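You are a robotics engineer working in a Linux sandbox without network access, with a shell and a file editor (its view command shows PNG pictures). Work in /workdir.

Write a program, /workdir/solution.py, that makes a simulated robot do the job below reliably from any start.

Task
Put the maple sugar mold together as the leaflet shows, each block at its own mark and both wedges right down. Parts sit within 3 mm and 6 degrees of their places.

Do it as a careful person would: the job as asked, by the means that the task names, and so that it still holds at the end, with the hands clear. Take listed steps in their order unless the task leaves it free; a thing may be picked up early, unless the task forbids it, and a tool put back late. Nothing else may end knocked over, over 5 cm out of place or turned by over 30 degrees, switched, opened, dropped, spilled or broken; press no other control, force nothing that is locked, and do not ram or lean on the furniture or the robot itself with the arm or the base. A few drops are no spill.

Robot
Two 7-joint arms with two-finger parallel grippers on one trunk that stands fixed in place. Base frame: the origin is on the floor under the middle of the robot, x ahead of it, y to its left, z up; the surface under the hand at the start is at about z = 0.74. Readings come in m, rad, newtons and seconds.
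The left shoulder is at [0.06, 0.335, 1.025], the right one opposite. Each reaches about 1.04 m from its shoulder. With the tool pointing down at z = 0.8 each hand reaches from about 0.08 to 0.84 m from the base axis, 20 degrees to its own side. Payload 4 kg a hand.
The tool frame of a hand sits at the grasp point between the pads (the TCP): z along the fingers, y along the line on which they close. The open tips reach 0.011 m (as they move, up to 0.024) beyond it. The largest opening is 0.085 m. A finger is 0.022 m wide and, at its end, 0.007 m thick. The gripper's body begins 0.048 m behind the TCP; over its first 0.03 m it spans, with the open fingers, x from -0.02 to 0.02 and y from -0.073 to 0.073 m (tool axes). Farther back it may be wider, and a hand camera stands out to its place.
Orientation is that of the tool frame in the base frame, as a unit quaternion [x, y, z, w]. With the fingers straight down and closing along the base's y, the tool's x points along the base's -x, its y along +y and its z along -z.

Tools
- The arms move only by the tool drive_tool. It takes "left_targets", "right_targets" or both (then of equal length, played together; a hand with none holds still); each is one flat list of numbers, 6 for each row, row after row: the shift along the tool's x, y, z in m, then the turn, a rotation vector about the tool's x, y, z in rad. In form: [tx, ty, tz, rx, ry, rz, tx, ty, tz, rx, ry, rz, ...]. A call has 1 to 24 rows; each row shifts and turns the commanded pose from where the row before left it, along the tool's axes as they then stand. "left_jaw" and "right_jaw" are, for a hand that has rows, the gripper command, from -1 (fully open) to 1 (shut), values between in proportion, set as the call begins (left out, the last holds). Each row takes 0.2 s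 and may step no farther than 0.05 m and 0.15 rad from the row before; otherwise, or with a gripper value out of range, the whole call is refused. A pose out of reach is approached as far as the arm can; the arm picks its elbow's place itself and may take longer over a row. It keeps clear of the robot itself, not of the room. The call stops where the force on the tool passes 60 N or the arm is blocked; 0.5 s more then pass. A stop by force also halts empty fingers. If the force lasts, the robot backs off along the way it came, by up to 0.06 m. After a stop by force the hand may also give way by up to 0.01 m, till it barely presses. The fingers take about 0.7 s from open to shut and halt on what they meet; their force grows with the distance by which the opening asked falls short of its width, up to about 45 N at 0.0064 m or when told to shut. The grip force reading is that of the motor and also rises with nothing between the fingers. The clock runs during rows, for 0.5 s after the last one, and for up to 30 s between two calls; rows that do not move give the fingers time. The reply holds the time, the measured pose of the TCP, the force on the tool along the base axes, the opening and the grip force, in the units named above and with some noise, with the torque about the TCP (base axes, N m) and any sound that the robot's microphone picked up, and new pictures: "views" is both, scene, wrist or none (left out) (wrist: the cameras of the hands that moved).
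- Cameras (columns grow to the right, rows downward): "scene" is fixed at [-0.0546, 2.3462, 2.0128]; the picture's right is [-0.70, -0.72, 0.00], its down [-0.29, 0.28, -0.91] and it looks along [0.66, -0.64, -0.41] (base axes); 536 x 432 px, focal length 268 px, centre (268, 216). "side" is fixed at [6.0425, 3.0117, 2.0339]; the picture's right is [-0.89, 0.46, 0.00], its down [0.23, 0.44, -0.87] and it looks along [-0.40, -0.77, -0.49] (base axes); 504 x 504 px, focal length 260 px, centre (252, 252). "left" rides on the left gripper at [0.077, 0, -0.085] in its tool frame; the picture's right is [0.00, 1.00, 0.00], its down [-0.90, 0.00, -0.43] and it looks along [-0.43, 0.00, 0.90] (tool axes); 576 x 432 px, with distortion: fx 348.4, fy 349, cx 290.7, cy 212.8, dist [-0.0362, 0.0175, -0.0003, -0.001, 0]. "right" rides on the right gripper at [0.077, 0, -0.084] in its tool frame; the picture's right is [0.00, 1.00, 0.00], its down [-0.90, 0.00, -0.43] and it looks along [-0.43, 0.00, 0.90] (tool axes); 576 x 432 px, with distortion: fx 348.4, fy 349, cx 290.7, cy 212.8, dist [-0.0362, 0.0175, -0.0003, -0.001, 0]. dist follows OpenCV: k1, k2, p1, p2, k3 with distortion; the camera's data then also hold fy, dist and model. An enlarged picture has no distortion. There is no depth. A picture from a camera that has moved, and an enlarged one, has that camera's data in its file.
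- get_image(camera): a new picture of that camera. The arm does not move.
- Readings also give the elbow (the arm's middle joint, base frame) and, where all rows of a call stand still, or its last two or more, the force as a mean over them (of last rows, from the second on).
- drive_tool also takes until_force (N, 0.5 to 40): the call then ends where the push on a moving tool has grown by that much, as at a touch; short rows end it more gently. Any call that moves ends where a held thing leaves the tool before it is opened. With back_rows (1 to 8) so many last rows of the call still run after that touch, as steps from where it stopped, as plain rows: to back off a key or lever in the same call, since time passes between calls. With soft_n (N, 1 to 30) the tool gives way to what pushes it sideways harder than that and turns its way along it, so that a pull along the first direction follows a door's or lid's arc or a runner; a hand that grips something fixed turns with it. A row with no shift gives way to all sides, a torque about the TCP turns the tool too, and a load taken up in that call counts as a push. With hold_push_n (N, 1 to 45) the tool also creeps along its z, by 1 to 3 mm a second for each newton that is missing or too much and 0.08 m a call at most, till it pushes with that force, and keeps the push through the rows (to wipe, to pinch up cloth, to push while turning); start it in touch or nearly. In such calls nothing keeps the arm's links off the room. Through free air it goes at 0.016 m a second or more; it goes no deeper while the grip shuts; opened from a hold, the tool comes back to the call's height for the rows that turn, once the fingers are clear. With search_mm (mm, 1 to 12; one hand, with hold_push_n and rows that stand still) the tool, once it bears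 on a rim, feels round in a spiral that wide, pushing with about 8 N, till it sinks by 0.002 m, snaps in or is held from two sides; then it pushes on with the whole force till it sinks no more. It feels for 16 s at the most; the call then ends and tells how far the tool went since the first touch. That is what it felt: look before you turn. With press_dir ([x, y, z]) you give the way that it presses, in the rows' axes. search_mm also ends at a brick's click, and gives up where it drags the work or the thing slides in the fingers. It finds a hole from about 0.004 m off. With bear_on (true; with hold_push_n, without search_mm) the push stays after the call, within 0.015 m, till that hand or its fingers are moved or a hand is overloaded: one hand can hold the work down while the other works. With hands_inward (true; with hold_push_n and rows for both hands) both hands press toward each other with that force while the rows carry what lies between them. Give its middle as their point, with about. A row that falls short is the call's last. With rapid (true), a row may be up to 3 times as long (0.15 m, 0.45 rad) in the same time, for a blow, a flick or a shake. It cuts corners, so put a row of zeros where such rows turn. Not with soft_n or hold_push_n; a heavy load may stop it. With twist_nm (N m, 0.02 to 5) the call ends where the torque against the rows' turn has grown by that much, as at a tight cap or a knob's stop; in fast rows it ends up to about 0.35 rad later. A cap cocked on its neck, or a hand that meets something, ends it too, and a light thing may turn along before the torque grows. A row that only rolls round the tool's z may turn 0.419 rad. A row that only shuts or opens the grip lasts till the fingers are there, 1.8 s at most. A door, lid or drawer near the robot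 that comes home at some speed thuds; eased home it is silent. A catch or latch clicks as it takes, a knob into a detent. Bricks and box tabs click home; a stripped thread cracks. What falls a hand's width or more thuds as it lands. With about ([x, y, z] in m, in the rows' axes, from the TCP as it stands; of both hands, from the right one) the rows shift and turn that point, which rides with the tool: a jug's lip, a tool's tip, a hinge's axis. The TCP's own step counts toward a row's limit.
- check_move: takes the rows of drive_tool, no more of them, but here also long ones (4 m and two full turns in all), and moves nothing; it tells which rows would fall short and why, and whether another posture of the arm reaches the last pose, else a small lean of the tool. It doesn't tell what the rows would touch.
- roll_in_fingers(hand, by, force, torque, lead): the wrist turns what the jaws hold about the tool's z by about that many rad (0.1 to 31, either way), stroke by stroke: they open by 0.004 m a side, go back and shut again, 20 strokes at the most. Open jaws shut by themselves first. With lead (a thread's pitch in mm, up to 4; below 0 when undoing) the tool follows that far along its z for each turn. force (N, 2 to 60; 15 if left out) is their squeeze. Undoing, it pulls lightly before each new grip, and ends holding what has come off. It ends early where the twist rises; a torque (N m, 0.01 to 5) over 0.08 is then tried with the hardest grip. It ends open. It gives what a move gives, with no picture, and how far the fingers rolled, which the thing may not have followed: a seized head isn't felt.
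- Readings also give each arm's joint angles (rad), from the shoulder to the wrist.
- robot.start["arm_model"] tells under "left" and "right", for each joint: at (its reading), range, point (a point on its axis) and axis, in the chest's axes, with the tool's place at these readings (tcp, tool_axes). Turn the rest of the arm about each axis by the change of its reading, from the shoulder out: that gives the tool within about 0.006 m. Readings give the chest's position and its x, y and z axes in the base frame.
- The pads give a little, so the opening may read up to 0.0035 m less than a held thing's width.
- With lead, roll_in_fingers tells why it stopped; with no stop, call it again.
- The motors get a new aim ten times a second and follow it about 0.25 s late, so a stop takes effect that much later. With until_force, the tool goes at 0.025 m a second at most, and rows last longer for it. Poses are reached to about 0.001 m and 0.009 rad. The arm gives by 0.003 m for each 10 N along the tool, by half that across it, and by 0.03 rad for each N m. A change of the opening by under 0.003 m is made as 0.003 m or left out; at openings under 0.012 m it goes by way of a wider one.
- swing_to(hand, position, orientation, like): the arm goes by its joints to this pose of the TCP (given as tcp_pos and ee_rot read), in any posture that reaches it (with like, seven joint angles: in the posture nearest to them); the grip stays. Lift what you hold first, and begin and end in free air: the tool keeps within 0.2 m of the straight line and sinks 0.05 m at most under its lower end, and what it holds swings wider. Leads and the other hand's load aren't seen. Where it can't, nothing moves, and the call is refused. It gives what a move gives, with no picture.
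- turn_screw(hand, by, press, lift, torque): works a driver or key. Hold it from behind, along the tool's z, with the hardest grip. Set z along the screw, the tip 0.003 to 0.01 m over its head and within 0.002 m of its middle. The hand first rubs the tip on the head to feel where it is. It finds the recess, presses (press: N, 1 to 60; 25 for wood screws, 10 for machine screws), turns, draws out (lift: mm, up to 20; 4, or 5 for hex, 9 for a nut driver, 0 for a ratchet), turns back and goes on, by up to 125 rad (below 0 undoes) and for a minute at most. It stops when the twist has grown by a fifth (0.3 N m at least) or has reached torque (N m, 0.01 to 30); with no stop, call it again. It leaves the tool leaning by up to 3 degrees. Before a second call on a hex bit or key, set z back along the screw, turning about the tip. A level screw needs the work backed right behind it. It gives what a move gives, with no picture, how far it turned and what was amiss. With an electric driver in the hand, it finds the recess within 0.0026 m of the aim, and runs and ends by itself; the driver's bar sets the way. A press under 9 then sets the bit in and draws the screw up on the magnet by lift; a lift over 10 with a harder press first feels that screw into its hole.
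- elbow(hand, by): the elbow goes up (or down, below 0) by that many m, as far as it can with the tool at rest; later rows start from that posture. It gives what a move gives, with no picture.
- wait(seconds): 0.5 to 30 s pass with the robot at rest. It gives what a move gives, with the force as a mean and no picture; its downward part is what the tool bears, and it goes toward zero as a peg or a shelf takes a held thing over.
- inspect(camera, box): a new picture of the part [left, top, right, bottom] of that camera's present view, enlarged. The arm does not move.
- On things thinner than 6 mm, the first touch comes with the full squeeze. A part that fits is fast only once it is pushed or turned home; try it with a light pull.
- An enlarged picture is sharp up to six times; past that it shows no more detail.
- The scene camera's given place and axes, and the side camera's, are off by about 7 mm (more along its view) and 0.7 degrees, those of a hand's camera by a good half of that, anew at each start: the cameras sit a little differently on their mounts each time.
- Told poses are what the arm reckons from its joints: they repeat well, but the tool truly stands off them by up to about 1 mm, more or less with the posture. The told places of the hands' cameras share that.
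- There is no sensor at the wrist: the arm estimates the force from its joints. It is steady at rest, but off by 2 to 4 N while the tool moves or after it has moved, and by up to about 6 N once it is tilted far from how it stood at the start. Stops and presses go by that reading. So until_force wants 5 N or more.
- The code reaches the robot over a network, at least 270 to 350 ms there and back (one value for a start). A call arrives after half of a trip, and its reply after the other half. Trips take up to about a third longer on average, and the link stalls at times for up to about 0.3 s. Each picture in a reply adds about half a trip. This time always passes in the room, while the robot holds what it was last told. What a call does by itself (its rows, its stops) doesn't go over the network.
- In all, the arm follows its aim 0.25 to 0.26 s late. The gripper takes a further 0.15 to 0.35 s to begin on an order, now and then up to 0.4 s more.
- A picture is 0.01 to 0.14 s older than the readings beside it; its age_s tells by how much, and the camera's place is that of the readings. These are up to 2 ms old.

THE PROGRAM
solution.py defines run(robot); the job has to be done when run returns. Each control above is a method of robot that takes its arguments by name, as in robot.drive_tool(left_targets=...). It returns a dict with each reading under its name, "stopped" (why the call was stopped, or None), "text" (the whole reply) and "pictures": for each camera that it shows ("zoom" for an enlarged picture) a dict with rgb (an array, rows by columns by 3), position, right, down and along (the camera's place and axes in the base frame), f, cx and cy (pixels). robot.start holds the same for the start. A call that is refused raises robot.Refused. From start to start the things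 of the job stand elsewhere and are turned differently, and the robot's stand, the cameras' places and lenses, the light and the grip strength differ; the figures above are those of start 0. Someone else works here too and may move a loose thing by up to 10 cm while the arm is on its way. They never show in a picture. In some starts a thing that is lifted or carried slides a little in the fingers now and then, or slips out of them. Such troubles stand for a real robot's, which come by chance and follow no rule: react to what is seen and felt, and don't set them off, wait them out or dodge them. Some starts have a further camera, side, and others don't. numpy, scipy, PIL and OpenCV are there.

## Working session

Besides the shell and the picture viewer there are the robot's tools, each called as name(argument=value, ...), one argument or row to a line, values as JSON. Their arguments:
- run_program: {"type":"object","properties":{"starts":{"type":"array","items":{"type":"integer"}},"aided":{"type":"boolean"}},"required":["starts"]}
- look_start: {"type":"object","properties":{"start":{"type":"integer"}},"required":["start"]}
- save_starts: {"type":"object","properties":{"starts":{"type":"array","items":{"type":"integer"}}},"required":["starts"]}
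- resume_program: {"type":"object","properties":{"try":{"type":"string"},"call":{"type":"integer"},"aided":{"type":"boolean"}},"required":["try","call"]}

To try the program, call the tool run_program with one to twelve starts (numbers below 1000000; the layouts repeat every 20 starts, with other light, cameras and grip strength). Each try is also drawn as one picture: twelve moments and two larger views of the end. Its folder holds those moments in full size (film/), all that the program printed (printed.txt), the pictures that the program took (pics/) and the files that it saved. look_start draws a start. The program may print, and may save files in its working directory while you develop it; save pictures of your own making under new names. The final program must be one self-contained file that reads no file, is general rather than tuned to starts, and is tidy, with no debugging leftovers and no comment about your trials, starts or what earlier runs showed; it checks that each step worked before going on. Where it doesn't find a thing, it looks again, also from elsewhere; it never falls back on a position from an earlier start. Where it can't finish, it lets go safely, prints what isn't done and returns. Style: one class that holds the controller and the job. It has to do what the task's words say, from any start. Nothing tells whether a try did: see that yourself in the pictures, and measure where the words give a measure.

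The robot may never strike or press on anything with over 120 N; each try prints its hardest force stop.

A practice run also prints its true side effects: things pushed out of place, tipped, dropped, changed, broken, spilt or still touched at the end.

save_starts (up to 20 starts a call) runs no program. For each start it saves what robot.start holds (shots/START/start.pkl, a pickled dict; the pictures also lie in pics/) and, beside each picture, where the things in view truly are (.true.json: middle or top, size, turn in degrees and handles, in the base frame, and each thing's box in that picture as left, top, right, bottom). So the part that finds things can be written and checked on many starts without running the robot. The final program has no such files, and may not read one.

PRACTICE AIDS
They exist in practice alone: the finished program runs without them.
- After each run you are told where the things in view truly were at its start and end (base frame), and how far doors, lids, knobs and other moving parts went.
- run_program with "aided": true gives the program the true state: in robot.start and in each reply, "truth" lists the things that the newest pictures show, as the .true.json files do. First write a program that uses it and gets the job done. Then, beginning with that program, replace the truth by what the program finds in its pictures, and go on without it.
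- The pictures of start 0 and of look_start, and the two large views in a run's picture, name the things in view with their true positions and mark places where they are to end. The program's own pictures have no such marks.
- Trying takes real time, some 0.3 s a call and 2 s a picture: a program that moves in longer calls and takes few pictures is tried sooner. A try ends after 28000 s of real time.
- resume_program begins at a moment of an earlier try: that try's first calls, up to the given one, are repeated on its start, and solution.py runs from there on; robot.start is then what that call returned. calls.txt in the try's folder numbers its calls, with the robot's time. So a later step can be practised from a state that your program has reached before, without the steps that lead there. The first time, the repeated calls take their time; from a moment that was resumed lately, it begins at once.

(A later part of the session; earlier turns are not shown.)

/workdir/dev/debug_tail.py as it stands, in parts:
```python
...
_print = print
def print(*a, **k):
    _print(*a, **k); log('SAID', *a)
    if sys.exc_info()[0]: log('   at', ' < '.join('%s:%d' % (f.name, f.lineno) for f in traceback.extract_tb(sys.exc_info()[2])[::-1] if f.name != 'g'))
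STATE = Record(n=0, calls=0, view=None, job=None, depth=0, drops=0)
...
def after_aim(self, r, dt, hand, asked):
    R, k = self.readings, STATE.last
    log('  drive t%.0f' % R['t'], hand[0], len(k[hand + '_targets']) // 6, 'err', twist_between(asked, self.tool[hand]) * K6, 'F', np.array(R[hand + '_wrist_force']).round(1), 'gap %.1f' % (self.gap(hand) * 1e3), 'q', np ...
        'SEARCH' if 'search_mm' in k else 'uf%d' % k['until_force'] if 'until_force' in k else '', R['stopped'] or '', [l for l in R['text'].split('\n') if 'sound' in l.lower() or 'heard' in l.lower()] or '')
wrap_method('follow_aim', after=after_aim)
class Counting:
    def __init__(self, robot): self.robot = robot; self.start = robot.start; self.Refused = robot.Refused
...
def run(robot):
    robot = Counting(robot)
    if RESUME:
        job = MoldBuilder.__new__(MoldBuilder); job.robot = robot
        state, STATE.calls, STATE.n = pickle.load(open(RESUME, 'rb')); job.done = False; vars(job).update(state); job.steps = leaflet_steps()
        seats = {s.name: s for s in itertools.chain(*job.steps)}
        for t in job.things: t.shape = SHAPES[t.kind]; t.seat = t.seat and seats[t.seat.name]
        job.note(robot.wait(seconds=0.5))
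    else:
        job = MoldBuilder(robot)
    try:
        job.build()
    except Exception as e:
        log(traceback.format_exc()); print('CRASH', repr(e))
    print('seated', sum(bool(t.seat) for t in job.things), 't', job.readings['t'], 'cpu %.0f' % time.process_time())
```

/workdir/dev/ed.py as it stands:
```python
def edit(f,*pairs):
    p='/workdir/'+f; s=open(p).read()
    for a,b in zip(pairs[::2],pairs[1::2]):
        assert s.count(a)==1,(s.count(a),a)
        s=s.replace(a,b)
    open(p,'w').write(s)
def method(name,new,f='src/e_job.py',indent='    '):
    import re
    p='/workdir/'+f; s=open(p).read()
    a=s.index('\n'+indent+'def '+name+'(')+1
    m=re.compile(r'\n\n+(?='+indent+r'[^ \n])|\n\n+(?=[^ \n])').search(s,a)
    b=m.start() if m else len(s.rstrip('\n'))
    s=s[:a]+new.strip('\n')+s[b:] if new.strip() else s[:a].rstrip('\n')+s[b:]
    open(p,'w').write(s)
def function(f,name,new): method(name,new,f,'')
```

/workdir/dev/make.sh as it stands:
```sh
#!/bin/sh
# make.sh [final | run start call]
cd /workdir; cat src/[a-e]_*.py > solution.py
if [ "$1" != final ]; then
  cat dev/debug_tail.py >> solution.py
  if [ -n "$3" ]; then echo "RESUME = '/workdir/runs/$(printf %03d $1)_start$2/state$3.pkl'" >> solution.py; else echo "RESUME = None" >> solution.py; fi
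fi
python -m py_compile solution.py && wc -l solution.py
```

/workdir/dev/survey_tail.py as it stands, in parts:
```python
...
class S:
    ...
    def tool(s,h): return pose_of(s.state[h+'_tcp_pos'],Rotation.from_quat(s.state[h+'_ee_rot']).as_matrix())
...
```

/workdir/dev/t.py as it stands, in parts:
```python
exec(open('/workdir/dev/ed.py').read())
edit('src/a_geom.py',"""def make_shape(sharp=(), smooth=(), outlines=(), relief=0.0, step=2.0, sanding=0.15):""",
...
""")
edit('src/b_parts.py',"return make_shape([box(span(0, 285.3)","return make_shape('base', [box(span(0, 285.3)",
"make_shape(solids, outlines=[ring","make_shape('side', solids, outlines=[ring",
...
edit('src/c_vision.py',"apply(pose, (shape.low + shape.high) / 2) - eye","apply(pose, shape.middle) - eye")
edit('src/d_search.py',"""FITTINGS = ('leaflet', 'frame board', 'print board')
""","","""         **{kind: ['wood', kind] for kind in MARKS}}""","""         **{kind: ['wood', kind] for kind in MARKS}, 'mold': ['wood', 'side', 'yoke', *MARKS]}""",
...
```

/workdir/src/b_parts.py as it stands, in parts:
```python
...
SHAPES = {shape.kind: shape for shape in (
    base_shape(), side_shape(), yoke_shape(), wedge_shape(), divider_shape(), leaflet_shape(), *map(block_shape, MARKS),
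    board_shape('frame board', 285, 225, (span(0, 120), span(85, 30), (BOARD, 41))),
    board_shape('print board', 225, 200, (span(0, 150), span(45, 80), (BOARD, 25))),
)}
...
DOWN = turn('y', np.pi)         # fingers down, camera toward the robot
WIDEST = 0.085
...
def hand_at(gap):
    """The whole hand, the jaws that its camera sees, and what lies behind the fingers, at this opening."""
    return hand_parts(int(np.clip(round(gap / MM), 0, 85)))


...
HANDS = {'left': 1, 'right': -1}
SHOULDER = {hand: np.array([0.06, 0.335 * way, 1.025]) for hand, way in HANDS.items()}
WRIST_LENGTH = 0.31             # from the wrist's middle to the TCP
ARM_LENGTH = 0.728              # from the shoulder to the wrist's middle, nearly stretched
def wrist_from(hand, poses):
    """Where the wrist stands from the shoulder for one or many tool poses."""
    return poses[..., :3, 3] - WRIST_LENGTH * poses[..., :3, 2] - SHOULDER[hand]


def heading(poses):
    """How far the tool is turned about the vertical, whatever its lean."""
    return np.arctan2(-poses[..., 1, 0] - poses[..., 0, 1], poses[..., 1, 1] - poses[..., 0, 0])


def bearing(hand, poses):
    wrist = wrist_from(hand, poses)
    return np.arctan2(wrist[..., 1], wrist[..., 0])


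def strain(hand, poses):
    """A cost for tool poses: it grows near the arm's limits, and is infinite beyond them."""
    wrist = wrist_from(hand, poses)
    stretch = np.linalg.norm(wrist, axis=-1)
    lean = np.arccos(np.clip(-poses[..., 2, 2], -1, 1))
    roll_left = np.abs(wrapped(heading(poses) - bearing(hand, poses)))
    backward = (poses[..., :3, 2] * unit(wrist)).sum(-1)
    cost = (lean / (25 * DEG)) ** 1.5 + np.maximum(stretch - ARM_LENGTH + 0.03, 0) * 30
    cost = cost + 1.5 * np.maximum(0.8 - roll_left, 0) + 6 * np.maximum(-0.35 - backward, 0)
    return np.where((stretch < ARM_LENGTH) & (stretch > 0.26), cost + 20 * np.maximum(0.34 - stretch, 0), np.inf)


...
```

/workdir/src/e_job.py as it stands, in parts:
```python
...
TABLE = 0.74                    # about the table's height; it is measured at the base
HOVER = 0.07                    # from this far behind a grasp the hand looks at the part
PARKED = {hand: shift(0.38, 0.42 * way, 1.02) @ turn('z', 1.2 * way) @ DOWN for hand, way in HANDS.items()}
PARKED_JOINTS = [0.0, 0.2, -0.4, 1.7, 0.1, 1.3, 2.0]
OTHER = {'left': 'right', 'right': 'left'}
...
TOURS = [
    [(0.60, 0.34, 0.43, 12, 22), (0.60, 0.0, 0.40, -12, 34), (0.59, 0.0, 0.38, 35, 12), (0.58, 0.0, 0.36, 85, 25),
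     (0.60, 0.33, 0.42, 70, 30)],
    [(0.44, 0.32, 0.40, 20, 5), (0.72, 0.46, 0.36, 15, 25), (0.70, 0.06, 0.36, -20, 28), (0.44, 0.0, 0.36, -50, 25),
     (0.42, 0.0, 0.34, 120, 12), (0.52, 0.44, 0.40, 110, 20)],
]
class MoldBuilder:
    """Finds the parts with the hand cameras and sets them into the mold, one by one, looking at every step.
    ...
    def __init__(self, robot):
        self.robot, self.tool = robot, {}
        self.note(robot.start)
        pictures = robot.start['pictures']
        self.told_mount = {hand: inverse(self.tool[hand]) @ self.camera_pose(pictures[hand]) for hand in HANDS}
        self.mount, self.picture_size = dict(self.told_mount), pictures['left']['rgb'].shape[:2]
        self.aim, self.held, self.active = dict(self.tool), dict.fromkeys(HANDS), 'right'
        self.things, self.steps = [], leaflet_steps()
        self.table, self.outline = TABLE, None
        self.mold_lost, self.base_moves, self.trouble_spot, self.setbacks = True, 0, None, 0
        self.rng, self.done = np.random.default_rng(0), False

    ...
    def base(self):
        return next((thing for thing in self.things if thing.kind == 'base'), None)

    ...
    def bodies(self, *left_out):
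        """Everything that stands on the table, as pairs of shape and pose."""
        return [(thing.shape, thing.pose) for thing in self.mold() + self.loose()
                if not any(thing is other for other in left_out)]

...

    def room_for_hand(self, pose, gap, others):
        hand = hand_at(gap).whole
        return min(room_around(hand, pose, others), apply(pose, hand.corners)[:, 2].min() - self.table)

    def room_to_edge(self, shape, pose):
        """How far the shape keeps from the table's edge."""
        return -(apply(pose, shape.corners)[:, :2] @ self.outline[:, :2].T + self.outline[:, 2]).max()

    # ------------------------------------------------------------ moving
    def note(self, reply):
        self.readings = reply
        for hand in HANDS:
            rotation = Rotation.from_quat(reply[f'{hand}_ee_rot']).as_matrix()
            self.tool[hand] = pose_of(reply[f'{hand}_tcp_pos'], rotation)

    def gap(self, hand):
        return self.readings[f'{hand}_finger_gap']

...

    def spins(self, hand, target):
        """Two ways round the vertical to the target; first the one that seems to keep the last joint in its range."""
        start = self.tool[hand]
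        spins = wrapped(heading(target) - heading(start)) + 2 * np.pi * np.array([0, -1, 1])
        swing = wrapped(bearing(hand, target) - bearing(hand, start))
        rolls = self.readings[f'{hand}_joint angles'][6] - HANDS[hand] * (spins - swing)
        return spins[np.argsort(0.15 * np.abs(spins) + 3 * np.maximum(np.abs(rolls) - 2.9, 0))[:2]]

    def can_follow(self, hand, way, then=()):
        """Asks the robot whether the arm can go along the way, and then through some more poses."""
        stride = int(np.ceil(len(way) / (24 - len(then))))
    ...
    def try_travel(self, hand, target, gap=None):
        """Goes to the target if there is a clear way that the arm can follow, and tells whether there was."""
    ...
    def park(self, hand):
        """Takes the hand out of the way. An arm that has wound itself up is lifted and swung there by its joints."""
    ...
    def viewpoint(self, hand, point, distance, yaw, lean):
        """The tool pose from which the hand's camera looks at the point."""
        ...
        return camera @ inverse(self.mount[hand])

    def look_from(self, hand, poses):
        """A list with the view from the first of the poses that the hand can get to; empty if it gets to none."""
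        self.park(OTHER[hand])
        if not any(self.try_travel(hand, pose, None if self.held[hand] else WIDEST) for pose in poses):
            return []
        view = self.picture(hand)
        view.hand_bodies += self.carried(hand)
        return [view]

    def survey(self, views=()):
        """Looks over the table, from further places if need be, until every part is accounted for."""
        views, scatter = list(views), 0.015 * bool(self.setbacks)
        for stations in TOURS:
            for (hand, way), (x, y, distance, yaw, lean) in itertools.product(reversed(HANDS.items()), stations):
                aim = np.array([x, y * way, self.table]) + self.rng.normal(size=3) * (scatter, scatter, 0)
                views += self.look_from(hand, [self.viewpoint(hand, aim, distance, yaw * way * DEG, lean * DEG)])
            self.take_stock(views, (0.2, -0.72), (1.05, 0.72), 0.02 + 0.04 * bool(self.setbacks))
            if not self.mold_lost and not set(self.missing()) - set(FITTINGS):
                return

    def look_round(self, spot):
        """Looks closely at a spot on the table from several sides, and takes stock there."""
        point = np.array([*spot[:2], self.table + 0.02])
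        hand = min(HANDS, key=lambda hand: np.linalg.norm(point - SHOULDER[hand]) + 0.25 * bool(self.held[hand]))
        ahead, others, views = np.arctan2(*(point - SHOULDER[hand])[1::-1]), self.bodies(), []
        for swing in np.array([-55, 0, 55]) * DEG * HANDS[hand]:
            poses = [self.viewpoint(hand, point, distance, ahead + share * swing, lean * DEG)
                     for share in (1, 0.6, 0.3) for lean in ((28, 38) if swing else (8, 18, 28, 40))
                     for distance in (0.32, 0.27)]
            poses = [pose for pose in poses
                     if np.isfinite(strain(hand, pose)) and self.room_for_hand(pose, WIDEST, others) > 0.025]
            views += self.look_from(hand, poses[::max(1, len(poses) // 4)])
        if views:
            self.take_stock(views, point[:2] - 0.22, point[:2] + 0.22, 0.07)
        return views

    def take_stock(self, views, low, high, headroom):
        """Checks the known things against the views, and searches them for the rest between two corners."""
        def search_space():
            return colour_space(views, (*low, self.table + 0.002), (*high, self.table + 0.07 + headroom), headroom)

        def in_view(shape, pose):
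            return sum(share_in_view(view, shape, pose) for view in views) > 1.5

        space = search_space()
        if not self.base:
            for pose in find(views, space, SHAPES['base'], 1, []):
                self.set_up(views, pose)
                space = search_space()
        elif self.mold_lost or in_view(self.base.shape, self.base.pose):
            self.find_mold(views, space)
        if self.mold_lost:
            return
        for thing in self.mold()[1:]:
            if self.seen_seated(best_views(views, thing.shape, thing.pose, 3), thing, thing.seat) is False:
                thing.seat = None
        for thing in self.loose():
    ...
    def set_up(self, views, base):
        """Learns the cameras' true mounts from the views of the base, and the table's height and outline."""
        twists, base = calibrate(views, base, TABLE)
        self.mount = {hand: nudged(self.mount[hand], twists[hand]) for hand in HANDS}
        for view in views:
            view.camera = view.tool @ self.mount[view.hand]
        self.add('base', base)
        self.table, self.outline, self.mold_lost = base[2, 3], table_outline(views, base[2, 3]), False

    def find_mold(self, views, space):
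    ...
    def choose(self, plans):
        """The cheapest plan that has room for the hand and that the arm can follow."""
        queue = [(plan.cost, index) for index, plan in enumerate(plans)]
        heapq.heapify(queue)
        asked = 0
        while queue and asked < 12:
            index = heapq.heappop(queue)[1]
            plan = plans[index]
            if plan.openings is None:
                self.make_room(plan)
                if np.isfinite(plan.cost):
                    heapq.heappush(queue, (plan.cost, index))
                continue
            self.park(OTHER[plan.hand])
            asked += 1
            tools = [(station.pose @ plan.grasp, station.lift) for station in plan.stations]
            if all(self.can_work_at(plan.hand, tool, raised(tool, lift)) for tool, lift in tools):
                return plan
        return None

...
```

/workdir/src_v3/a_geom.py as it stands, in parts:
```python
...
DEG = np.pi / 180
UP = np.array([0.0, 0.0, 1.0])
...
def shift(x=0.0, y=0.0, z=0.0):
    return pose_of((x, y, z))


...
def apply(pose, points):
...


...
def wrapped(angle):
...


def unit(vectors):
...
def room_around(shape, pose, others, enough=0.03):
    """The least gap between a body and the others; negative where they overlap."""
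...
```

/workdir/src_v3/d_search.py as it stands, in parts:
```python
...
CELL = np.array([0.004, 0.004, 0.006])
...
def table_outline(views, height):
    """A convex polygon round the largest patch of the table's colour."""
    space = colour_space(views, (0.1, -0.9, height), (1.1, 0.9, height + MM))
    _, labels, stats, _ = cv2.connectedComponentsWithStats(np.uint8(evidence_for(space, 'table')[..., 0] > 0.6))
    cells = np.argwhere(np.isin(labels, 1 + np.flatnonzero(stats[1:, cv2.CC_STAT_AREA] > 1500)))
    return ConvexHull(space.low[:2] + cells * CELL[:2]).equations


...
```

View /workdir/pics/t.jpg

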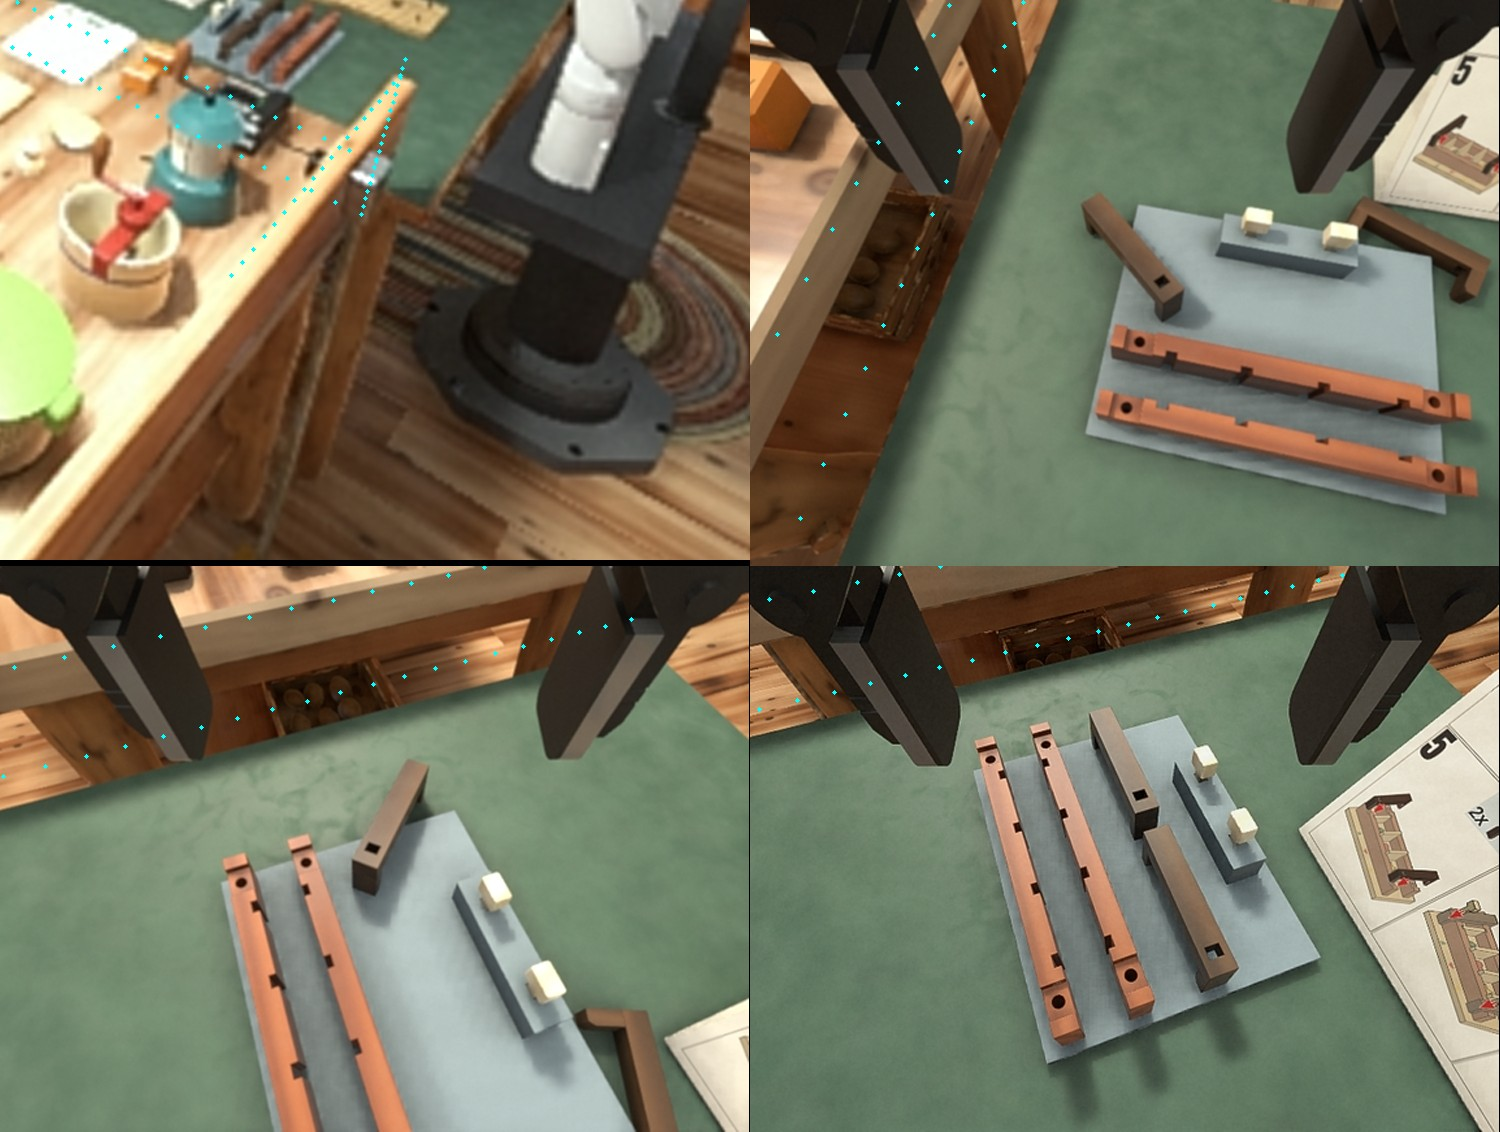

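```bash
cd /workdir && cat > /tmp/e2.py <<'EOF'
exec(open('/workdir/dev/ed.py').read())
E='src/e_job.py'; B='src/b_parts.py'
function(B,'bearing','''
def bearing(hand, poses):
    wrist = wrist_from(hand, poses)
    return np.arctan2(wrist[..., 1], wrist[..., 0])


def wrist_angles(hand, poses):
    """With the elbow up: the wrist's bend, the sine of its downward part, and the last joint's angle."""
    wrist = wrist_from(hand, poses)
    stretch = np.linalg.norm(wrist, axis=-1, keepdims=True)
    corner = np.arccos(np.clip((stretch ** 2 + FOREARM ** 2 - UPPER_ARM ** 2) / (2 * stretch * FOREARM), -1, 1))
    pitch, ahead = np.arcsin(wrist[..., 2:] / stretch) - corner, unit(wrist * [1, 1, 0])
    forearm, below = (ahead * np.cos(angle) + UP * np.sin(angle) for angle in (pitch, pitch - np.pi / 2))
    x, y, z = ((poses[..., :3, axis] * forearm).sum(-1) for axis in range(3))
    return np.arccos(np.clip(z, -1, 1)), (poses[..., :3, 2] * below).sum(-1), np.arctan2(-HANDS[hand] * y, x)
''')
function(B,'strain','''
def strain(hand, poses):
    """A cost for tool poses: it grows near the arm's limits, and is infinite beyond them."""
    stretch = np.linalg.norm(wrist_from(hand, poses), axis=-1)
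    lean = np.arccos(np.clip(-poses[..., 2, 2], -1, 1))
    bend, droop, roll = wrist_angles(hand, poses)
    excesses = ((30, stretch - ARM_LENGTH + 0.03), (20, 0.34 - stretch), (8, bend - 1.75), (4, 0.15 - droop),
                (1.5, np.abs(roll) - 2.35), (4, np.abs(roll) - 2.85))
    cost = (lean / (25 * DEG)) ** 1.5 + sum(weight * np.maximum(excess, 0) for weight, excess in excesses)
    return np.where((stretch < ARM_LENGTH) & (stretch > 0.26), cost, np.inf)
''')
edit(B,"WRIST_LENGTH = 0.31 ", "UPPER_ARM, FOREARM = 0.42, 0.315\nWRIST_LENGTH = 0.31 ")
method('spins','''
    def spins(self, hand, target):
        """The turns about the vertical that lead to the target and keep the last joint in its range."""
        start, roll = self.tool[hand], wrist_angles(hand, target)[2]
        shortest = wrapped(heading(target) - heading(start))
        swing = wrapped(bearing(hand, target) - bearing(hand, start))
        now = self.readings[f'{hand}_joint angles'][6]
        rough = [swing - HANDS[hand] * (end - now) for end in roll + 2 * np.pi * np.arange(-1, 2) if abs(end) < 3.3]
        return sorted((spin + wrapped(shortest - spin) for spin in rough), key=abs)
''')
method('room_for_hand','''
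    def room_for_hand(self, pose, gap, others):
        """How far the hand keeps from the others, from the table, and from the bench at the table's left end."""
        hand = hand_at(gap).whole
        _, y, z = apply(pose, hand.frame).T
        bench = np.maximum(self.left_edge + BENCH_GAP - y, z - self.table - BENCH_HEIGHT).min()
        return min(room_around(hand, pose, others), z.min() - self.table, bench)
''')
edit(E,"HOVER = 0.07 ", "BENCH_GAP, BENCH_HEIGHT = 0.04, 0.31\nHOVER = 0.07 ",
 "self.table, self.outline = TABLE, None", "self.table, self.outline, self.left_edge = TABLE, None, np.inf",
 "        self.table, self.outline, self.mold_lost = base[2, 3], table_outline(views, base[2, 3]), False\n", "        self.table, self.mold_lost = base[2, 3], False\n",
 "            self.take_stock(views, (0.2, -0.72)", """            if not self.base:
                hull = table_outline(views, self.table)
                self.outline, self.left_edge = hull.equations, hull.max_bound[1]
            self.take_stock(views, (0.2, -0.72)""",
 """            poses = [pose for pose in poses
                     if np.isfinite(strain(hand, pose)) and self.room_for_hand(pose, WIDEST, others) > 0.025]
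            views += self.look_from(hand, poses[::max(1, len(poses) // 4)])
""", """            views += self.look_from(hand, [pose for pose in poses if strain(hand, pose) < 1.8])
""", "        ahead, others, views = np.arctan2(*(point - SHOULDER[hand])[1::-1]), self.bodies(), []\n",
"        ahead, views = np.arctan2(*(point - SHOULDER[hand])[1::-1]), []\n",
"""        if not any(self.try_travel(hand, pose, None if self.held[hand] else WIDEST) for pose in poses):
""", """        poses = [pose for pose in poses if self.room_for_hand(pose, WIDEST, self.bodies()) > 0.025]
        if not any(self.try_travel(hand, pose, None if self.held[hand] else WIDEST) for pose in poses[:8]):
""", "PARKED_JOINTS = [0.0, 0.2, -0.4, 1.7, 0.1, 1.3, 2.0]", "PARKED_JOINTS = [-1.0, 0.2, -0.8, 1.8, 0.1, 1.2, 2.1]",
"""        asked = 0
        for giver, taker in pairs[:4000]:
""", """        for hand in HANDS:
            if not self.held[hand]:
                self.park(hand)
        asked = 0
        for giver, taker in pairs[:4000]:
""")
edit('src/d_search.py', """    return ConvexHull(space.low[:2] + cells * CELL[:2]).equations
""", """    if not len(cells):
        raise RuntimeError('the table is not to be seen')
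    return ConvexHull(space.low[:2] + cells * CELL[:2])
""", 'A convex polygon round the largest patch of the table', 'The convex hull of the large patches of the table')
edit('dev/debug_tail.py', "'q', np.round(R[hand + '_joint angles'], 1) if", "('q %s est %.1f el %s' % (np.round(R[hand + '_joint angles'], 1), wrist_angles(hand, self.tool[hand])[2], np.round(R[hand + '_elbow'], 2))) if",
 "    R, k = self.readings, STATE.last\n", """    R, k = self.readings, STATE.last
    e = np.linspace(SHOULDER['left'], R['left_elbow'], 10); d = np.linalg.norm(np.c_[e[:, 0] - .27, np.maximum(min(self.left_edge, 1) + .05 - e[:, 1], 0), np.maximum(e[:, 2] - 1.02, 0)], axis=1).min()
    STATE.rail = min(getattr(STATE, 'rail', 9), d)
    if 'blocked' in (R['stopped'] or ''): _print('BLOCKED', R['stopped'])
""", "'cpu %.0f' % time.process_time())", "'cpu %.0f' % time.process_time(), 'rail %.2f edge %.2f' % (STATE.rail, job.left_edge))",
 "job.done = False;", "job.done = False; job.left_edge = 0.504;")
EOF
python /tmp/e2.py && dev/make.sh && python - <<'EOF'
exec(open('/workdir/dev/common.py').read())
print(wrist_angles('left',shift(.4925,.2305,1.0427)@DOWN), wrist_angles('right',shift(.5551,-.2911,.9844)@DOWN),[wrist_angles(h,PARKED[h]) for h in HANDS])
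st=pickle.load(open('runs/018_start2/state426.pkl','rb'))[0]
j=MoldBuilder.__new__(MoldBuilder); vars(j).update(st); j.left_edge=.504
for t in j.things: t.shape=SHAPES[t.kind]
for T in TOURS:
    for x,y,d,yaw,lean in T:
        p=j.viewpoint('left',np.array([x,y,.74]),d,yaw*DEG,lean*DEG); print((x,y,d,yaw,lean),np.round([strain('left',p),*wrist_angles('left',p),j.room_for_hand(p,WIDEST,j.bodies())],2),p[:3,3])
print(j.room_for_hand(PARKED['left'],WIDEST,[]))
for pt in ((.49,-.06),(.35,0),(.45,.3),(.65,.2),(.72,.42),(.75,0),(.33,.3)):
  for hand in ('left',):
    point=np.array([*pt,.76]); ahead=np.arctan2(*(point - SHOULDER[hand])[1::-1]); out=[]
    for swing in np.array([-55, 0, 55]) * DEG * HANDS[hand]:
        c=[(share,lean,distance,j.viewpoint(hand, point, distance, ahead + share * swing, lean * DEG)) for share in (1, 0.6, 0.3) for lean in ((28, 38) if swing else (8, 18, 28, 40)) for distance in (0.32, 0.27)]
        c=[(a,b,d,round(float(strain(hand,p)),1),round(float(wrist_angles(hand,p)[2]),1)) for a,b,d,p in c if strain(hand,p)<1.8 and j.room_for_hand(p,WIDEST,j.bodies())>.025]
        out.append(c[:1])
    print(pt,out)
EOF
```

```text
1843 solution.py
(np.float64(1.349590668494973), np.float64(0.9756336297499878), np.float64(2.9045178869212425)) (np.float64(1.2454207741021226), np.float64(0.9475307423150341), np.float64(3.053154984953302)) [(np.float64(1.2027000158845198), np.float64(0.9330140591510792), np.float64(2.201222282998051)), (np.float64(1.2027000158845198), np.float64(0.9330140591510792), np.float64(2.201222282998051))]
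(0.6, 0.34, 0.43, 12, 22) [1.15 1.48 1.   2.91 0.03] [0.51 0.32 1.06]
(0.6, 0.0, 0.4, -12, 34) [0.62 1.12 0.9  2.64 0.03] [0.47 0.03 1.01]
(0.59, 0.0, 0.38, 35, 12) [1.18 1.8  0.95 2.   0.03] [ 0.57 -0.01  1.02]
(0.58, 0.0, 0.36, 85, 25) [0.34 1.65 1.   0.98 0.03] [ 0.57 -0.08  0.99]
(0.6, 0.33, 0.42, 70, 30) [0.07 1.39 0.98 1.61 0.03] [0.56 0.21 1.03]
(0.44, 0.32, 0.4, 20, 5) [1.5  1.68 0.99 2.85 0.03] [0.45 0.32 1.04]
(0.72, 0.46, 0.36, 15, 25) [1.89 1.47 0.99 3.06 0.03] [0.65 0.44 0.99]
(0.7, 0.06, 0.36, -20, 28) [2.01 1.39 0.98 3.07 0.03] [0.62 0.09 0.98]
(0.44, 0.0, 0.36, -50, 25) [ 1.4   1.18  0.93 -2.97  0.03] [0.39 0.06 0.99]
(0.42, 0.0, 0.34, 120, 12) [0.4  0.9  0.78 0.38 0.03] [ 0.43 -0.01  0.98]
(0.52, 0.44, 0.4, 110, 20) [0.11 1.32 0.97 1.39 0.03] [0.54 0.38 1.03]
0.03
(0.49, -0.06) [[(1, 28, 0.32, 0.0, -2.0)], [], [(1, 28, 0.32, 0.0, 2.0)]]
(0.35, 0) [[(1, 28, 0.32, 0.0, -2.0)], [], [(1, 28, 0.32, 0.0, 2.0)]]
(0.45, 0.3) [[(1, 28, 0.32, 0.0, -2.0)], [], [(1, 28, 0.32, 0.0, 2.0)]]
(0.65, 0.2) [[(1, 28, 0.32, 0.0, -2.1)], [], [(1, 28, 0.32, 0.0, 2.0)]]
(0.72, 0.42) [[(0.3, 28, 0.32, 0.7, -2.8)], [], [(1, 28, 0.32, 0.0, 2.1)]]
(0.75, 0) [[(1, 38, 0.32, 1.0, -2.0)], [], [(1, 38, 0.32, 1.0, 2.0)]]
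(0.33, 0.3) [[(1, 28, 0.32, 0.0, -1.9)], [], [(1, 28, 0.32, 0.0, 1.9)]]
```

```bash
cd /workdir && python - <<'EOF'
exec(open('/workdir/dev/ed.py').read())
edit('src/e_job.py', "[(0.44, 0.32, 0.40, 20, 5), (0.72, 0.46, 0.36, 15, 25), (0.70, 0.06, 0.36, -20, 28), (0.44, 0.0, 0.36, -50, 25),",
 "[(0.44, 0.32, 0.40, 30, 5), (0.72, 0.44, 0.36, 35, 25), (0.70, 0.06, 0.36, 5, 28), (0.44, 0.0, 0.36, -75, 25),",
 """        for swing in np.array([-55, 0, 55]) * DEG * HANDS[hand]:
            poses = [self.viewpoint(hand, point, distance, ahead + share * swing, lean * DEG)
                     for share in (1, 0.6, 0.3) for lean in ((28, 38) if swing else (8, 18, 28, 40))
                     for distance in (0.32, 0.27)]
""", """        for swings, leans in (((-55, -40, -25), (28, 38)), ((25, 40), (8, 18, 28, 40)), ((70, 55, 40), (28, 38))):
            poses = [self.viewpoint(hand, point, distance, ahead + swing * HANDS[hand] * DEG, lean * DEG)
                     for swing, lean, distance in itertools.product(swings, leans, (0.32, 0.27))]
""")
EOF
dev/make.sh
```

```text
1842 solution.py
```

run_program(
  starts=[1,4,5,6,10,16,17,22],
)

```text
start 1: the program ran to its end; ended at 866 s after 528 calls; force stops 0; side effects: none; picture: runs/020_start1/film.png
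truly, at the start (base frame, m): mold base middle [0.618, -0.004, 0.771], turned -84.0 degrees; tree block middle [0.438, -0.325, 0.749], turned 3.0 degrees; heart block middle [0.454, -0.191, 0.757], turned -135.0 degrees; star block middle [0.507, -0.305, 0.76], turned -90.0 degrees; divider middle [0.61, -0.245, 0.783], turned -90.0 degrees; divider middle [0.61, -0.305, 0.783], turned -90.0 degrees; divider middle [0.61, -0.365, 0.783], turned -90.0 degrees; mold side middle [0.506, 0.318, 0.773], turned -89.0 degrees; yoke middle [0.617, 0.391, 0.773], turned 1.0 degrees; wedge middle [0.681, 0.355, 0.781], turned -89.0 degrees; mold side middle [0.558, 0.319, 0.773], turned 91.0 degrees; yoke middle [0.619, 0.247, 0.773], turned 1.0 degrees; wedge middle [0.681, 0.285, 0.781], turned -89.0 degrees; mold print board middle [0.565, -0.305, 0.752], turned -90.0 degrees; mold frame board middle [0.596, 0.319, 0.76], turned -89.0 degrees; sugar mold leaflet middle [0.833, -0.091, 0.873], turned -88.0 degrees
truly, at the end (base frame, m): mold base middle [0.57, 0.005, 0.771], turned -89.0 degrees; tree block middle [0.572, 0.063, 0.767], turned -89.0 degrees; heart block middle [0.573, 0.005, 0.767], turned -89.0 degrees; star block middle [0.574, -0.053, 0.767], turned -89.0 degrees; divider middle [0.572, 0.034, 0.788], turned -89.0 degrees; divider middle [0.574, -0.081, 0.788], turned -89.0 degrees; divider middle [0.573, -0.024, 0.788], turned -89.0 degrees; mold side middle [0.609, 0.006, 0.78], turned 91.0 degrees; yoke middle [0.566, 0.118, 0.793], turned -89.0 degrees; wedge middle [0.525, -0.108, 0.804], turned -91.0 degrees; mold side middle [0.536, 0.005, 0.78], turned -89.0 degrees; yoke middle [0.571, -0.108, 0.793], turned -89.0 degrees; wedge middle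 [0.52, 0.118, 0.804], turned -89.0 degrees; mold print board middle [0.565, -0.305, 0.752], turned -90.0 degrees; mold frame board middle [0.596, 0.319, 0.76], turned -89.0 degrees; battery charger middle [0.46, 0.78, 0.89], turned 90.0 degrees
The mold is put together.
seated 12 t 865.5 cpu 74 rail 0.34 edge 0.60

start 4: the program ran to its end; ended at 1106 s after 683 calls; force stops 0; side effects: none; picture: runs/020_start4/film.png
truly, at the start (base frame, m): mold base middle [0.734, 0.082, 0.771], turned 89.0 degrees; tree block middle [0.523, -0.265, 0.749], turned 60.0 degrees; heart block middle [0.566, -0.115, 0.76], turned 158.0 degrees; star block middle [0.607, -0.205, 0.76], turned -90.0 degrees; divider middle [0.71, -0.145, 0.783], turned -90.0 degrees; divider middle [0.71, -0.205, 0.783], turned -90.0 degrees; divider middle [0.71, -0.265, 0.783], turned -90.0 degrees; mold side middle [0.582, 0.403, 0.773], turned -90.0 degrees; yoke middle [0.753, 0.544, 0.768], turned 34.0 degrees; wedge middle [0.757, 0.436, 0.781], turned -90.0 degrees; mold side middle [0.634, 0.402, 0.773], turned 90.0 degrees; yoke middle [0.731, 0.278, 0.773], turned 108.0 degrees; wedge middle [0.757, 0.366, 0.781], turned -90.0 degrees; mold print board middle [0.665, -0.205, 0.752], turned -90.0 degrees; mold frame board middle [0.672, 0.402, 0.76], turned -90.0 degrees
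truly, at the end (base frame, m): mold base middle [0.568, 0.073, 0.771], turned 97.0 degrees; tree block middle [0.572, 0.015, 0.767], turned 96.0 degrees; heart block middle [0.566, 0.073, 0.767], turned 97.0 degrees; star block middle [0.559, 0.13, 0.767], turned 97.0 degrees; divider middle [0.562, 0.102, 0.788], turned -83.0 degrees; divider middle [0.569, 0.044, 0.788], turned -83.0 degrees; divider middle [0.555, 0.159, 0.788], turned -83.0 degrees; mold side middle [0.602, 0.077, 0.78], turned 97.0 degrees; yoke middle [0.557, 0.186, 0.793], turned 97.0 degrees; wedge middle [0.629, -0.034, 0.804], turned -83.0 degrees; mold side middle [0.529, 0.068, 0.78], turned -83.0 degrees; yoke middle [0.583, -0.04, 0.793], turned 97.0 degrees; wedge middle [0.602, 0.191, 0.804], turned -83.0 degrees; mold frame board middle [0.672, 0.402, 0.76], turned -90.0 degrees
Setback: the mold is not where it was.
Setback: the divider slipped out of the right hand.
Setback: the star-end yoke is out of its seat.
Setback: the wedge slipped out of the left hand.
The mold is put together.
seated 12 t 1106.3 cpu 84 rail 0.30 edge 0.71

start 5: the program ran to its end; ended at 937 s after 539 calls; force stops 0; side effects: none; picture: runs/020_start5/film.png
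truly, at the start (base frame, m): mold base middle [0.571, -0.023, 0.771], turned -121.0 degrees; tree block middle [0.477, -0.336, 0.749], turned -53.0 degrees; heart block middle [0.557, -0.231, 0.76], turned -90.0 degrees; star block middle [0.557, -0.305, 0.76], turned -90.0 degrees; divider middle [0.66, -0.245, 0.783], turned -90.0 degrees; divider middle [0.66, -0.305, 0.783], turned -90.0 degrees; divider middle [0.66, -0.365, 0.783], turned -90.0 degrees; mold side middle [0.541, 0.339, 0.773], turned -100.0 degrees; yoke middle [0.739, 0.446, 0.768], turned -34.0 degrees; wedge middle [0.72, 0.343, 0.781], turned -100.0 degrees; mold side middle [0.611, 0.433, 0.773], turned 71.0 degrees; yoke middle [0.639, 0.249, 0.773], turned -10.0 degrees; wedge middle [0.708, 0.275, 0.781], turned -100.0 degrees; mold print board middle [0.615, -0.305, 0.752], turned -90.0 degrees; mold frame board middle [0.63, 0.324, 0.76], turned -100.0 degrees
truly, at the end (base frame, m): mold base middle [0.569, -0.02, 0.771], turned -122.0 degrees; tree block middle [0.603, 0.027, 0.767], turned -122.0 degrees; heart block middle [0.572, -0.022, 0.767], turned -122.0 degrees; star block middle [0.54, -0.071, 0.767], turned -122.0 degrees; divider middle [0.525, -0.095, 0.788], turned -122.0 degrees; divider middle [0.587, 0.003, 0.788], turned 58.0 degrees; divider middle [0.557, -0.046, 0.788], turned 58.0 degrees; mold side middle [0.603, -0.041, 0.78], turned 58.0 degrees; yoke middle [0.508, -0.115, 0.793], turned -122.0 degrees; wedge middle [0.469, -0.09, 0.804], turned -121.0 degrees; mold side middle [0.54, -0.002, 0.78], turned -122.0 degrees; yoke middle [0.629, 0.076, 0.793], turned -122.0 degrees; wedge middle [0.589, 0.101, 0.804], turned -122.0 degrees; mold print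 board middle [0.615, -0.305, 0.752], turned -90.0 degrees; mold frame board middle [0.63, 0.324, 0.76], turned -100.0 degrees; battery charger middle [0.51, 0.78, 0.89], turned 90.0 degrees
The mold is put together.
seated 12 t 936.9 cpu 64 rail 0.33 edge 0.62

start 6: the program ran to its end; ended at 918 s after 543 calls; force stops 0; side effects: none; picture: runs/020_start6/film.png
truly, at the start (base frame, m): mold base middle [0.57, -0.019, 0.771], turned 17.0 degrees; tree block middle [0.465, -0.33, 0.749], turned 5.0 degrees; heart block middle [0.521, -0.218, 0.76], turned 20.0 degrees; star block middle [0.557, -0.305, 0.76], turned -90.0 degrees; divider middle [0.66, -0.245, 0.783], turned -90.0 degrees; divider middle [0.66, -0.305, 0.783], turned -90.0 degrees; divider middle [0.66, -0.365, 0.783], turned -90.0 degrees; mold side middle [0.56, 0.311, 0.773], turned -93.0 degrees; yoke middle [0.676, 0.377, 0.773], turned -3.0 degrees; wedge middle [0.737, 0.337, 0.781], turned -93.0 degrees; mold side middle [0.637, 0.306, 0.773], turned -94.0 degrees; yoke middle [0.669, 0.233, 0.773], turned -3.0 degrees; wedge middle [0.734, 0.267, 0.781], turned -93.0 degrees; mold print board middle [0.615, -0.305, 0.752], turned -90.0 degrees; mold frame board middle [0.65, 0.306, 0.76], turned -93.0 degrees
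truly, at the end (base frame, m): mold base middle [0.525, 0.001, 0.771], turned 20.0 degrees; tree block middle [0.469, -0.015, 0.767], turned 20.0 degrees; heart block middle [0.524, 0.005, 0.767], turned 20.0 degrees; star block middle [0.578, 0.024, 0.767], turned 20.0 degrees; divider middle [0.551, 0.015, 0.788], turned 20.0 degrees; divider middle [0.606, 0.034, 0.788], turned 20.0 degrees; divider middle [0.497, -0.005, 0.788], turned 20.0 degrees; mold side middle [0.537, -0.03, 0.78], turned 20.0 degrees; yoke middle [0.632, 0.04, 0.793], turned 20.0 degrees; wedge middle [0.648, -0.004, 0.804], turned 22.0 degrees; mold side middle [0.512, 0.039, 0.78], turned -160.0 degrees; yoke middle [0.42, -0.038, 0.793], turned 20.0 degrees; wedge middle [0.436, -0.081, 0.804], turned -159.0 degrees; mold print board middle [0.615, -0.305, 0.752], turned -90.0 degrees; battery charger middle [0.51, 0.78, 0.89], turned 90.0 degrees; mold frame board middle [0.65, 0.306, 0.76], turned -93.0 degrees
The mold is put together.
seated 12 t 918.2 cpu 97 rail 0.35 edge 0.61

start 10: the program ran to its end; ended at 875 s after 528 calls; force stops 0; side effects: none; picture: runs/020_start10/film.png
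truly, at the start (base frame, m): mold base middle [0.669, -0.12, 0.771], turned 24.0 degrees; tree block middle [0.518, -0.456, 0.755], turned -59.0 degrees; heart block middle [0.605, -0.329, 0.76], turned -95.0 degrees; star block middle [0.599, -0.402, 0.76], turned -95.0 degrees; divider middle [0.707, -0.351, 0.783], turned -95.0 degrees; divider middle [0.702, -0.411, 0.783], turned -95.0 degrees; divider middle [0.697, -0.471, 0.783], turned -95.0 degrees; mold side middle [0.582, 0.319, 0.773], turned 89.0 degrees; yoke middle [0.677, 0.244, 0.773], turned -174.0 degrees; wedge middle [0.764, 0.247, 0.781], turned -87.0 degrees; mold side middle [0.627, 0.33, 0.773], turned 95.0 degrees; yoke middle [0.708, 0.102, 0.773], turned -97.0 degrees; wedge middle [0.768, 0.177, 0.781], turned -87.0 degrees; mold print board middle [0.657, -0.407, 0.752], turned -95.0 degrees; mold frame board middle [0.681, 0.208, 0.76], turned -87.0 degrees
truly, at the end (base frame, m): mold base middle [0.479, -0.019, 0.771], turned -8.0 degrees; tree block middle [0.422, -0.008, 0.767], turned -8.0 degrees; heart block middle [0.479, -0.016, 0.767], turned -9.0 degrees; star block middle [0.537, -0.024, 0.767], turned -8.0 degrees; divider middle [0.451, -0.011, 0.788], turned -9.0 degrees; divider middle [0.508, -0.02, 0.788], turned -9.0 degrees; divider middle [0.565, -0.028, 0.788], turned -9.0 degrees; mold side middle [0.485, 0.021, 0.78], turned 171.0 degrees; yoke middle [0.367, -0.003, 0.793], turned -8.0 degrees; wedge middle [0.584, -0.082, 0.804], turned 171.0 degrees; mold side middle [0.474, -0.053, 0.78], turned -8.0 degrees; yoke middle [0.591, -0.037, 0.793], turned -8.0 degrees; wedge middle [0.361, -0.049, 0.804], turned 172.0 degrees; battery charger middle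 [0.56, 0.68, 0.89], turned 90.0 degrees; mold print board middle [0.657, -0.407, 0.752], turned -95.0 degrees; lamp battery middle [0.73, 0.62, 0.881], turned -86.0 degrees
The mold is put together.
seated 12 t 874.4 cpu 62 rail 0.25 edge 0.50

start 16: the program ran to its end; ended at 1085 s after 606 calls; force stops 0; side effects: none; picture: runs/020_start16/film.png
truly, at the start (base frame, m): mold base middle [0.519, -0.013, 0.771], turned -97.0 degrees; tree block middle [0.477, -0.397, 0.76], turned 5.0 degrees; heart block middle [0.469, -0.203, 0.76], turned 88.0 degrees; star block middle [0.453, -0.295, 0.758], turned -153.0 degrees; divider middle [0.61, -0.245, 0.783], turned -90.0 degrees; divider middle [0.61, -0.305, 0.783], turned -90.0 degrees; divider middle [0.61, -0.365, 0.783], turned -90.0 degrees; mold side middle [0.485, 0.3, 0.773], turned -90.0 degrees; yoke middle [0.676, 0.438, 0.768], turned 14.0 degrees; wedge middle [0.66, 0.335, 0.781], turned -90.0 degrees; mold side middle [0.537, 0.3, 0.773], turned 90.0 degrees; yoke middle [0.665, 0.171, 0.768], turned 173.0 degrees; wedge middle [0.66, 0.265, 0.781], turned -90.0 degrees; mold frame board middle [0.575, 0.3, 0.76], turned -90.0 degrees; mold print board middle [0.565, -0.305, 0.752], turned -90.0 degrees; sugar mold leaflet middle [0.849, -0.116, 0.873], turned -77.0 degrees
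truly, at the end (base frame, m): mold base middle [0.52, -0.012, 0.771], turned -97.0 degrees; mold side middle [0.56, -0.016, 0.78], turned 83.0 degrees; yoke middle [0.505, -0.124, 0.793], turned -97.0 degrees; wedge middle [0.66, 0.335, 0.781], turned -90.0 degrees; mold side middle [0.486, -0.007, 0.78], turned -97.0 degrees; yoke middle [0.532, 0.101, 0.793], turned -98.0 degrees; wedge middle [0.486, 0.107, 0.804], turned -98.0 degrees; mold print board middle [0.565, -0.305, 0.752], turned -90.0 degrees; mold frame board middle [0.575, 0.3, 0.76], turned -90.0 degrees; battery charger middle [0.46, 0.78, 0.89], turned 90.0 degrees; lamp battery middle [0.63, 0.72, 0.881], turned -86.0 degrees
Setback: the wedge cannot be gripped where it lies.
Setback: the wedge cannot be gripped where it lies.
Setback: the wedge cannot be gripped where it lies.
Setback: the wedge cannot be gripped where it lies.
Setback: the wedge cannot be gripped where it lies.
Setback: the wedge cannot be gripped where it lies.
Setback: the wedge cannot be gripped where it lies.
Setback: the wedge cannot be gripped where it lies.
Setback: the wedge cannot be gripped where it lies.
Setback: the wedge cannot be gripped where it lies.
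Not done: star-end wedge.
seated 11 t 1084.3 cpu 96 rail 0.35 edge 0.60

start 17: the program ran to its end; ended at 1003 s after 600 calls; force stops 0; side effects: none; picture: runs/020_start17/film.png
truly, at the start (base frame, m): mold base middle [0.598, -0.075, 0.771], turned 81.0 degrees; tree block middle [0.507, -0.429, 0.76], turned -90.0 degrees; heart block middle [0.507, -0.281, 0.76], turned -90.0 degrees; star block middle [0.507, -0.355, 0.76], turned -90.0 degrees; divider middle [0.61, -0.295, 0.783], turned -90.0 degrees; divider middle [0.61, -0.355, 0.783], turned -90.0 degrees; divider middle [0.61, -0.415, 0.783], turned -90.0 degrees; mold side middle [0.493, 0.338, 0.773], turned 91.0 degrees; yoke middle [0.672, 0.371, 0.768], turned 104.0 degrees; mold side middle [0.558, 0.404, 0.773], turned 89.0 degrees; yoke middle [0.649, 0.157, 0.768], turned 104.0 degrees; wedge middle [0.66, 0.215, 0.781], turned -90.0 degrees; mold print board middle [0.565, -0.355, 0.752], turned -90.0 degrees; mold frame board middle [0.575, 0.25, 0.76], turned -90.0 degrees; sugar mold leaflet middle [0.838, -0.129, 0.873], turned -83.0 degrees
truly, at the end (base frame, m): mold base middle [0.438, -0.071, 0.771], turned 91.0 degrees; tree block middle [0.436, -0.129, 0.767], turned 91.0 degrees; heart block middle [0.436, -0.071, 0.767], turned 91.0 degrees; star block middle [0.434, -0.013, 0.767], turned 91.0 degrees; divider middle [0.433, 0.015, 0.788], turned -89.0 degrees; divider middle [0.434, -0.042, 0.788], turned -89.0 degrees; divider middle [0.435, -0.1, 0.788], turned -89.0 degrees; mold side middle [0.472, -0.07, 0.78], turned 91.0 degrees; yoke middle [0.442, -0.185, 0.793], turned 91.0 degrees; wedge middle [0.482, 0.043, 0.804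], turned -88.0 degrees; mold side middle [0.398, -0.072, 0.78], turned -89.0 degrees; yoke middle [0.436, 0.042, 0.793], turned 91.0 degrees; wedge middle [0.488, -0.184, 0.804], turned -87.0 degrees; mold print board middle [0.565, -0.355, 0.752], turned -90.0 degrees; battery charger middle [0.46, 0.73, 0.89], turned 90.0 degrees; lamp battery middle [0.63, 0.67, 0.881], turned -86.0 degrees
Setback: the plain-edge side is out of its seat.
Setback: the plain-edge side is out of its seat.
The mold is put together.
seated 12 t 1003.1 cpu 78 rail 0.28 edge 0.56

start 22: the program ran to its end; ended at 1984 s after 1147 calls; force stops 0; side effects: none; picture: runs/020_start22/film.png
truly, at the start (base frame, m): mold base middle [0.583, -0.117, 0.771], turned 179.0 degrees; tree block middle [0.476, -0.469, 0.76], turned 178.0 degrees; heart block middle [0.516, -0.282, 0.757], turned 90.0 degrees; star block middle [0.507, -0.405, 0.76], turned -90.0 degrees; divider middle [0.61, -0.345, 0.783], turned -90.0 degrees; divider middle [0.61, -0.405, 0.783], turned -90.0 degrees; divider middle [0.61, -0.465, 0.783], turned -90.0 degrees; mold side middle [0.485, 0.2, 0.773], turned -90.0 degrees; yoke middle [0.62, 0.337, 0.768], turned -43.0 degrees; wedge middle [0.66, 0.235, 0.781], turned -90.0 degrees; mold side middle [0.537, 0.2, 0.773], turned 90.0 degrees; yoke middle [0.692, 0.076, 0.751], turned -132.0 degrees; wedge middle [0.66, 0.165, 0.781], turned -90.0 degrees; mold print board middle [0.565, -0.405, 0.752], turned -90.0 degrees; mold frame board middle [0.575, 0.2, 0.76], turned -90.0 degrees; sugar mold leaflet middle [0.845, -0.104, 0.873], turned -89.0 degrees
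truly, at the end (base frame, m): mold base middle [0.485, -0.084, 0.771], turned -172.0 degrees; heart block middle [0.486, -0.088, 0.767], turned -172.0 degrees; star block middle [0.428, -0.096, 0.767], turned -172.0 degrees; divider middle [0.457, -0.092, 0.788], turned -172.0 degrees; divider middle [0.515, -0.084, 0.788], turned -172.0 degrees; divider middle [0.399, -0.099, 0.788], turned -172.0 degrees; mold side middle [0.481, -0.051, 0.78], turned -172.0 degrees; yoke middle [0.597, -0.068, 0.793], turned -173.0 degrees; wedge middle [0.59, -0.022, 0.804], turned -173.0 degrees; mold side middle [0.491, -0.124, 0.78], turned 8.0 degrees; yoke middle [0.374, -0.1, 0.793], turned 7.0 degrees; wedge middle [0.394, 0.027, 0.769], turned -18.0 degrees; battery charger middle [0.46, 0.68, 0.89], turned 90.0 degrees; mold print board middle [0.565, -0.405, 0.752], turned -90.0 degrees; lamp battery middle [0.63, 0.62, 0.881], turned -86.0 degrees; lamp battery middle [0.63, 0.7, 0.881], turned -83.0 degrees
Setback: the base is not where it was.
Setback: the star-end wedge does not go in.
Setback: the star-end wedge does not go in.
Setback: the star-end wedge does not go in.
Setback: the star-end wedge does not go in.
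Setback: the star-end wedge does not go in.
Setback: the star-end wedge does not go in.
Setback: the star-end wedge does not go in.
Setback: the star-end wedge does not go in.
Setback: the star-end wedge does not go in.
Setback: the star-end wedge does not go in.
Not done: star-end wedge.
seated 11 t 1983.4 cpu 128 rail 0.26 edge 0.50
```

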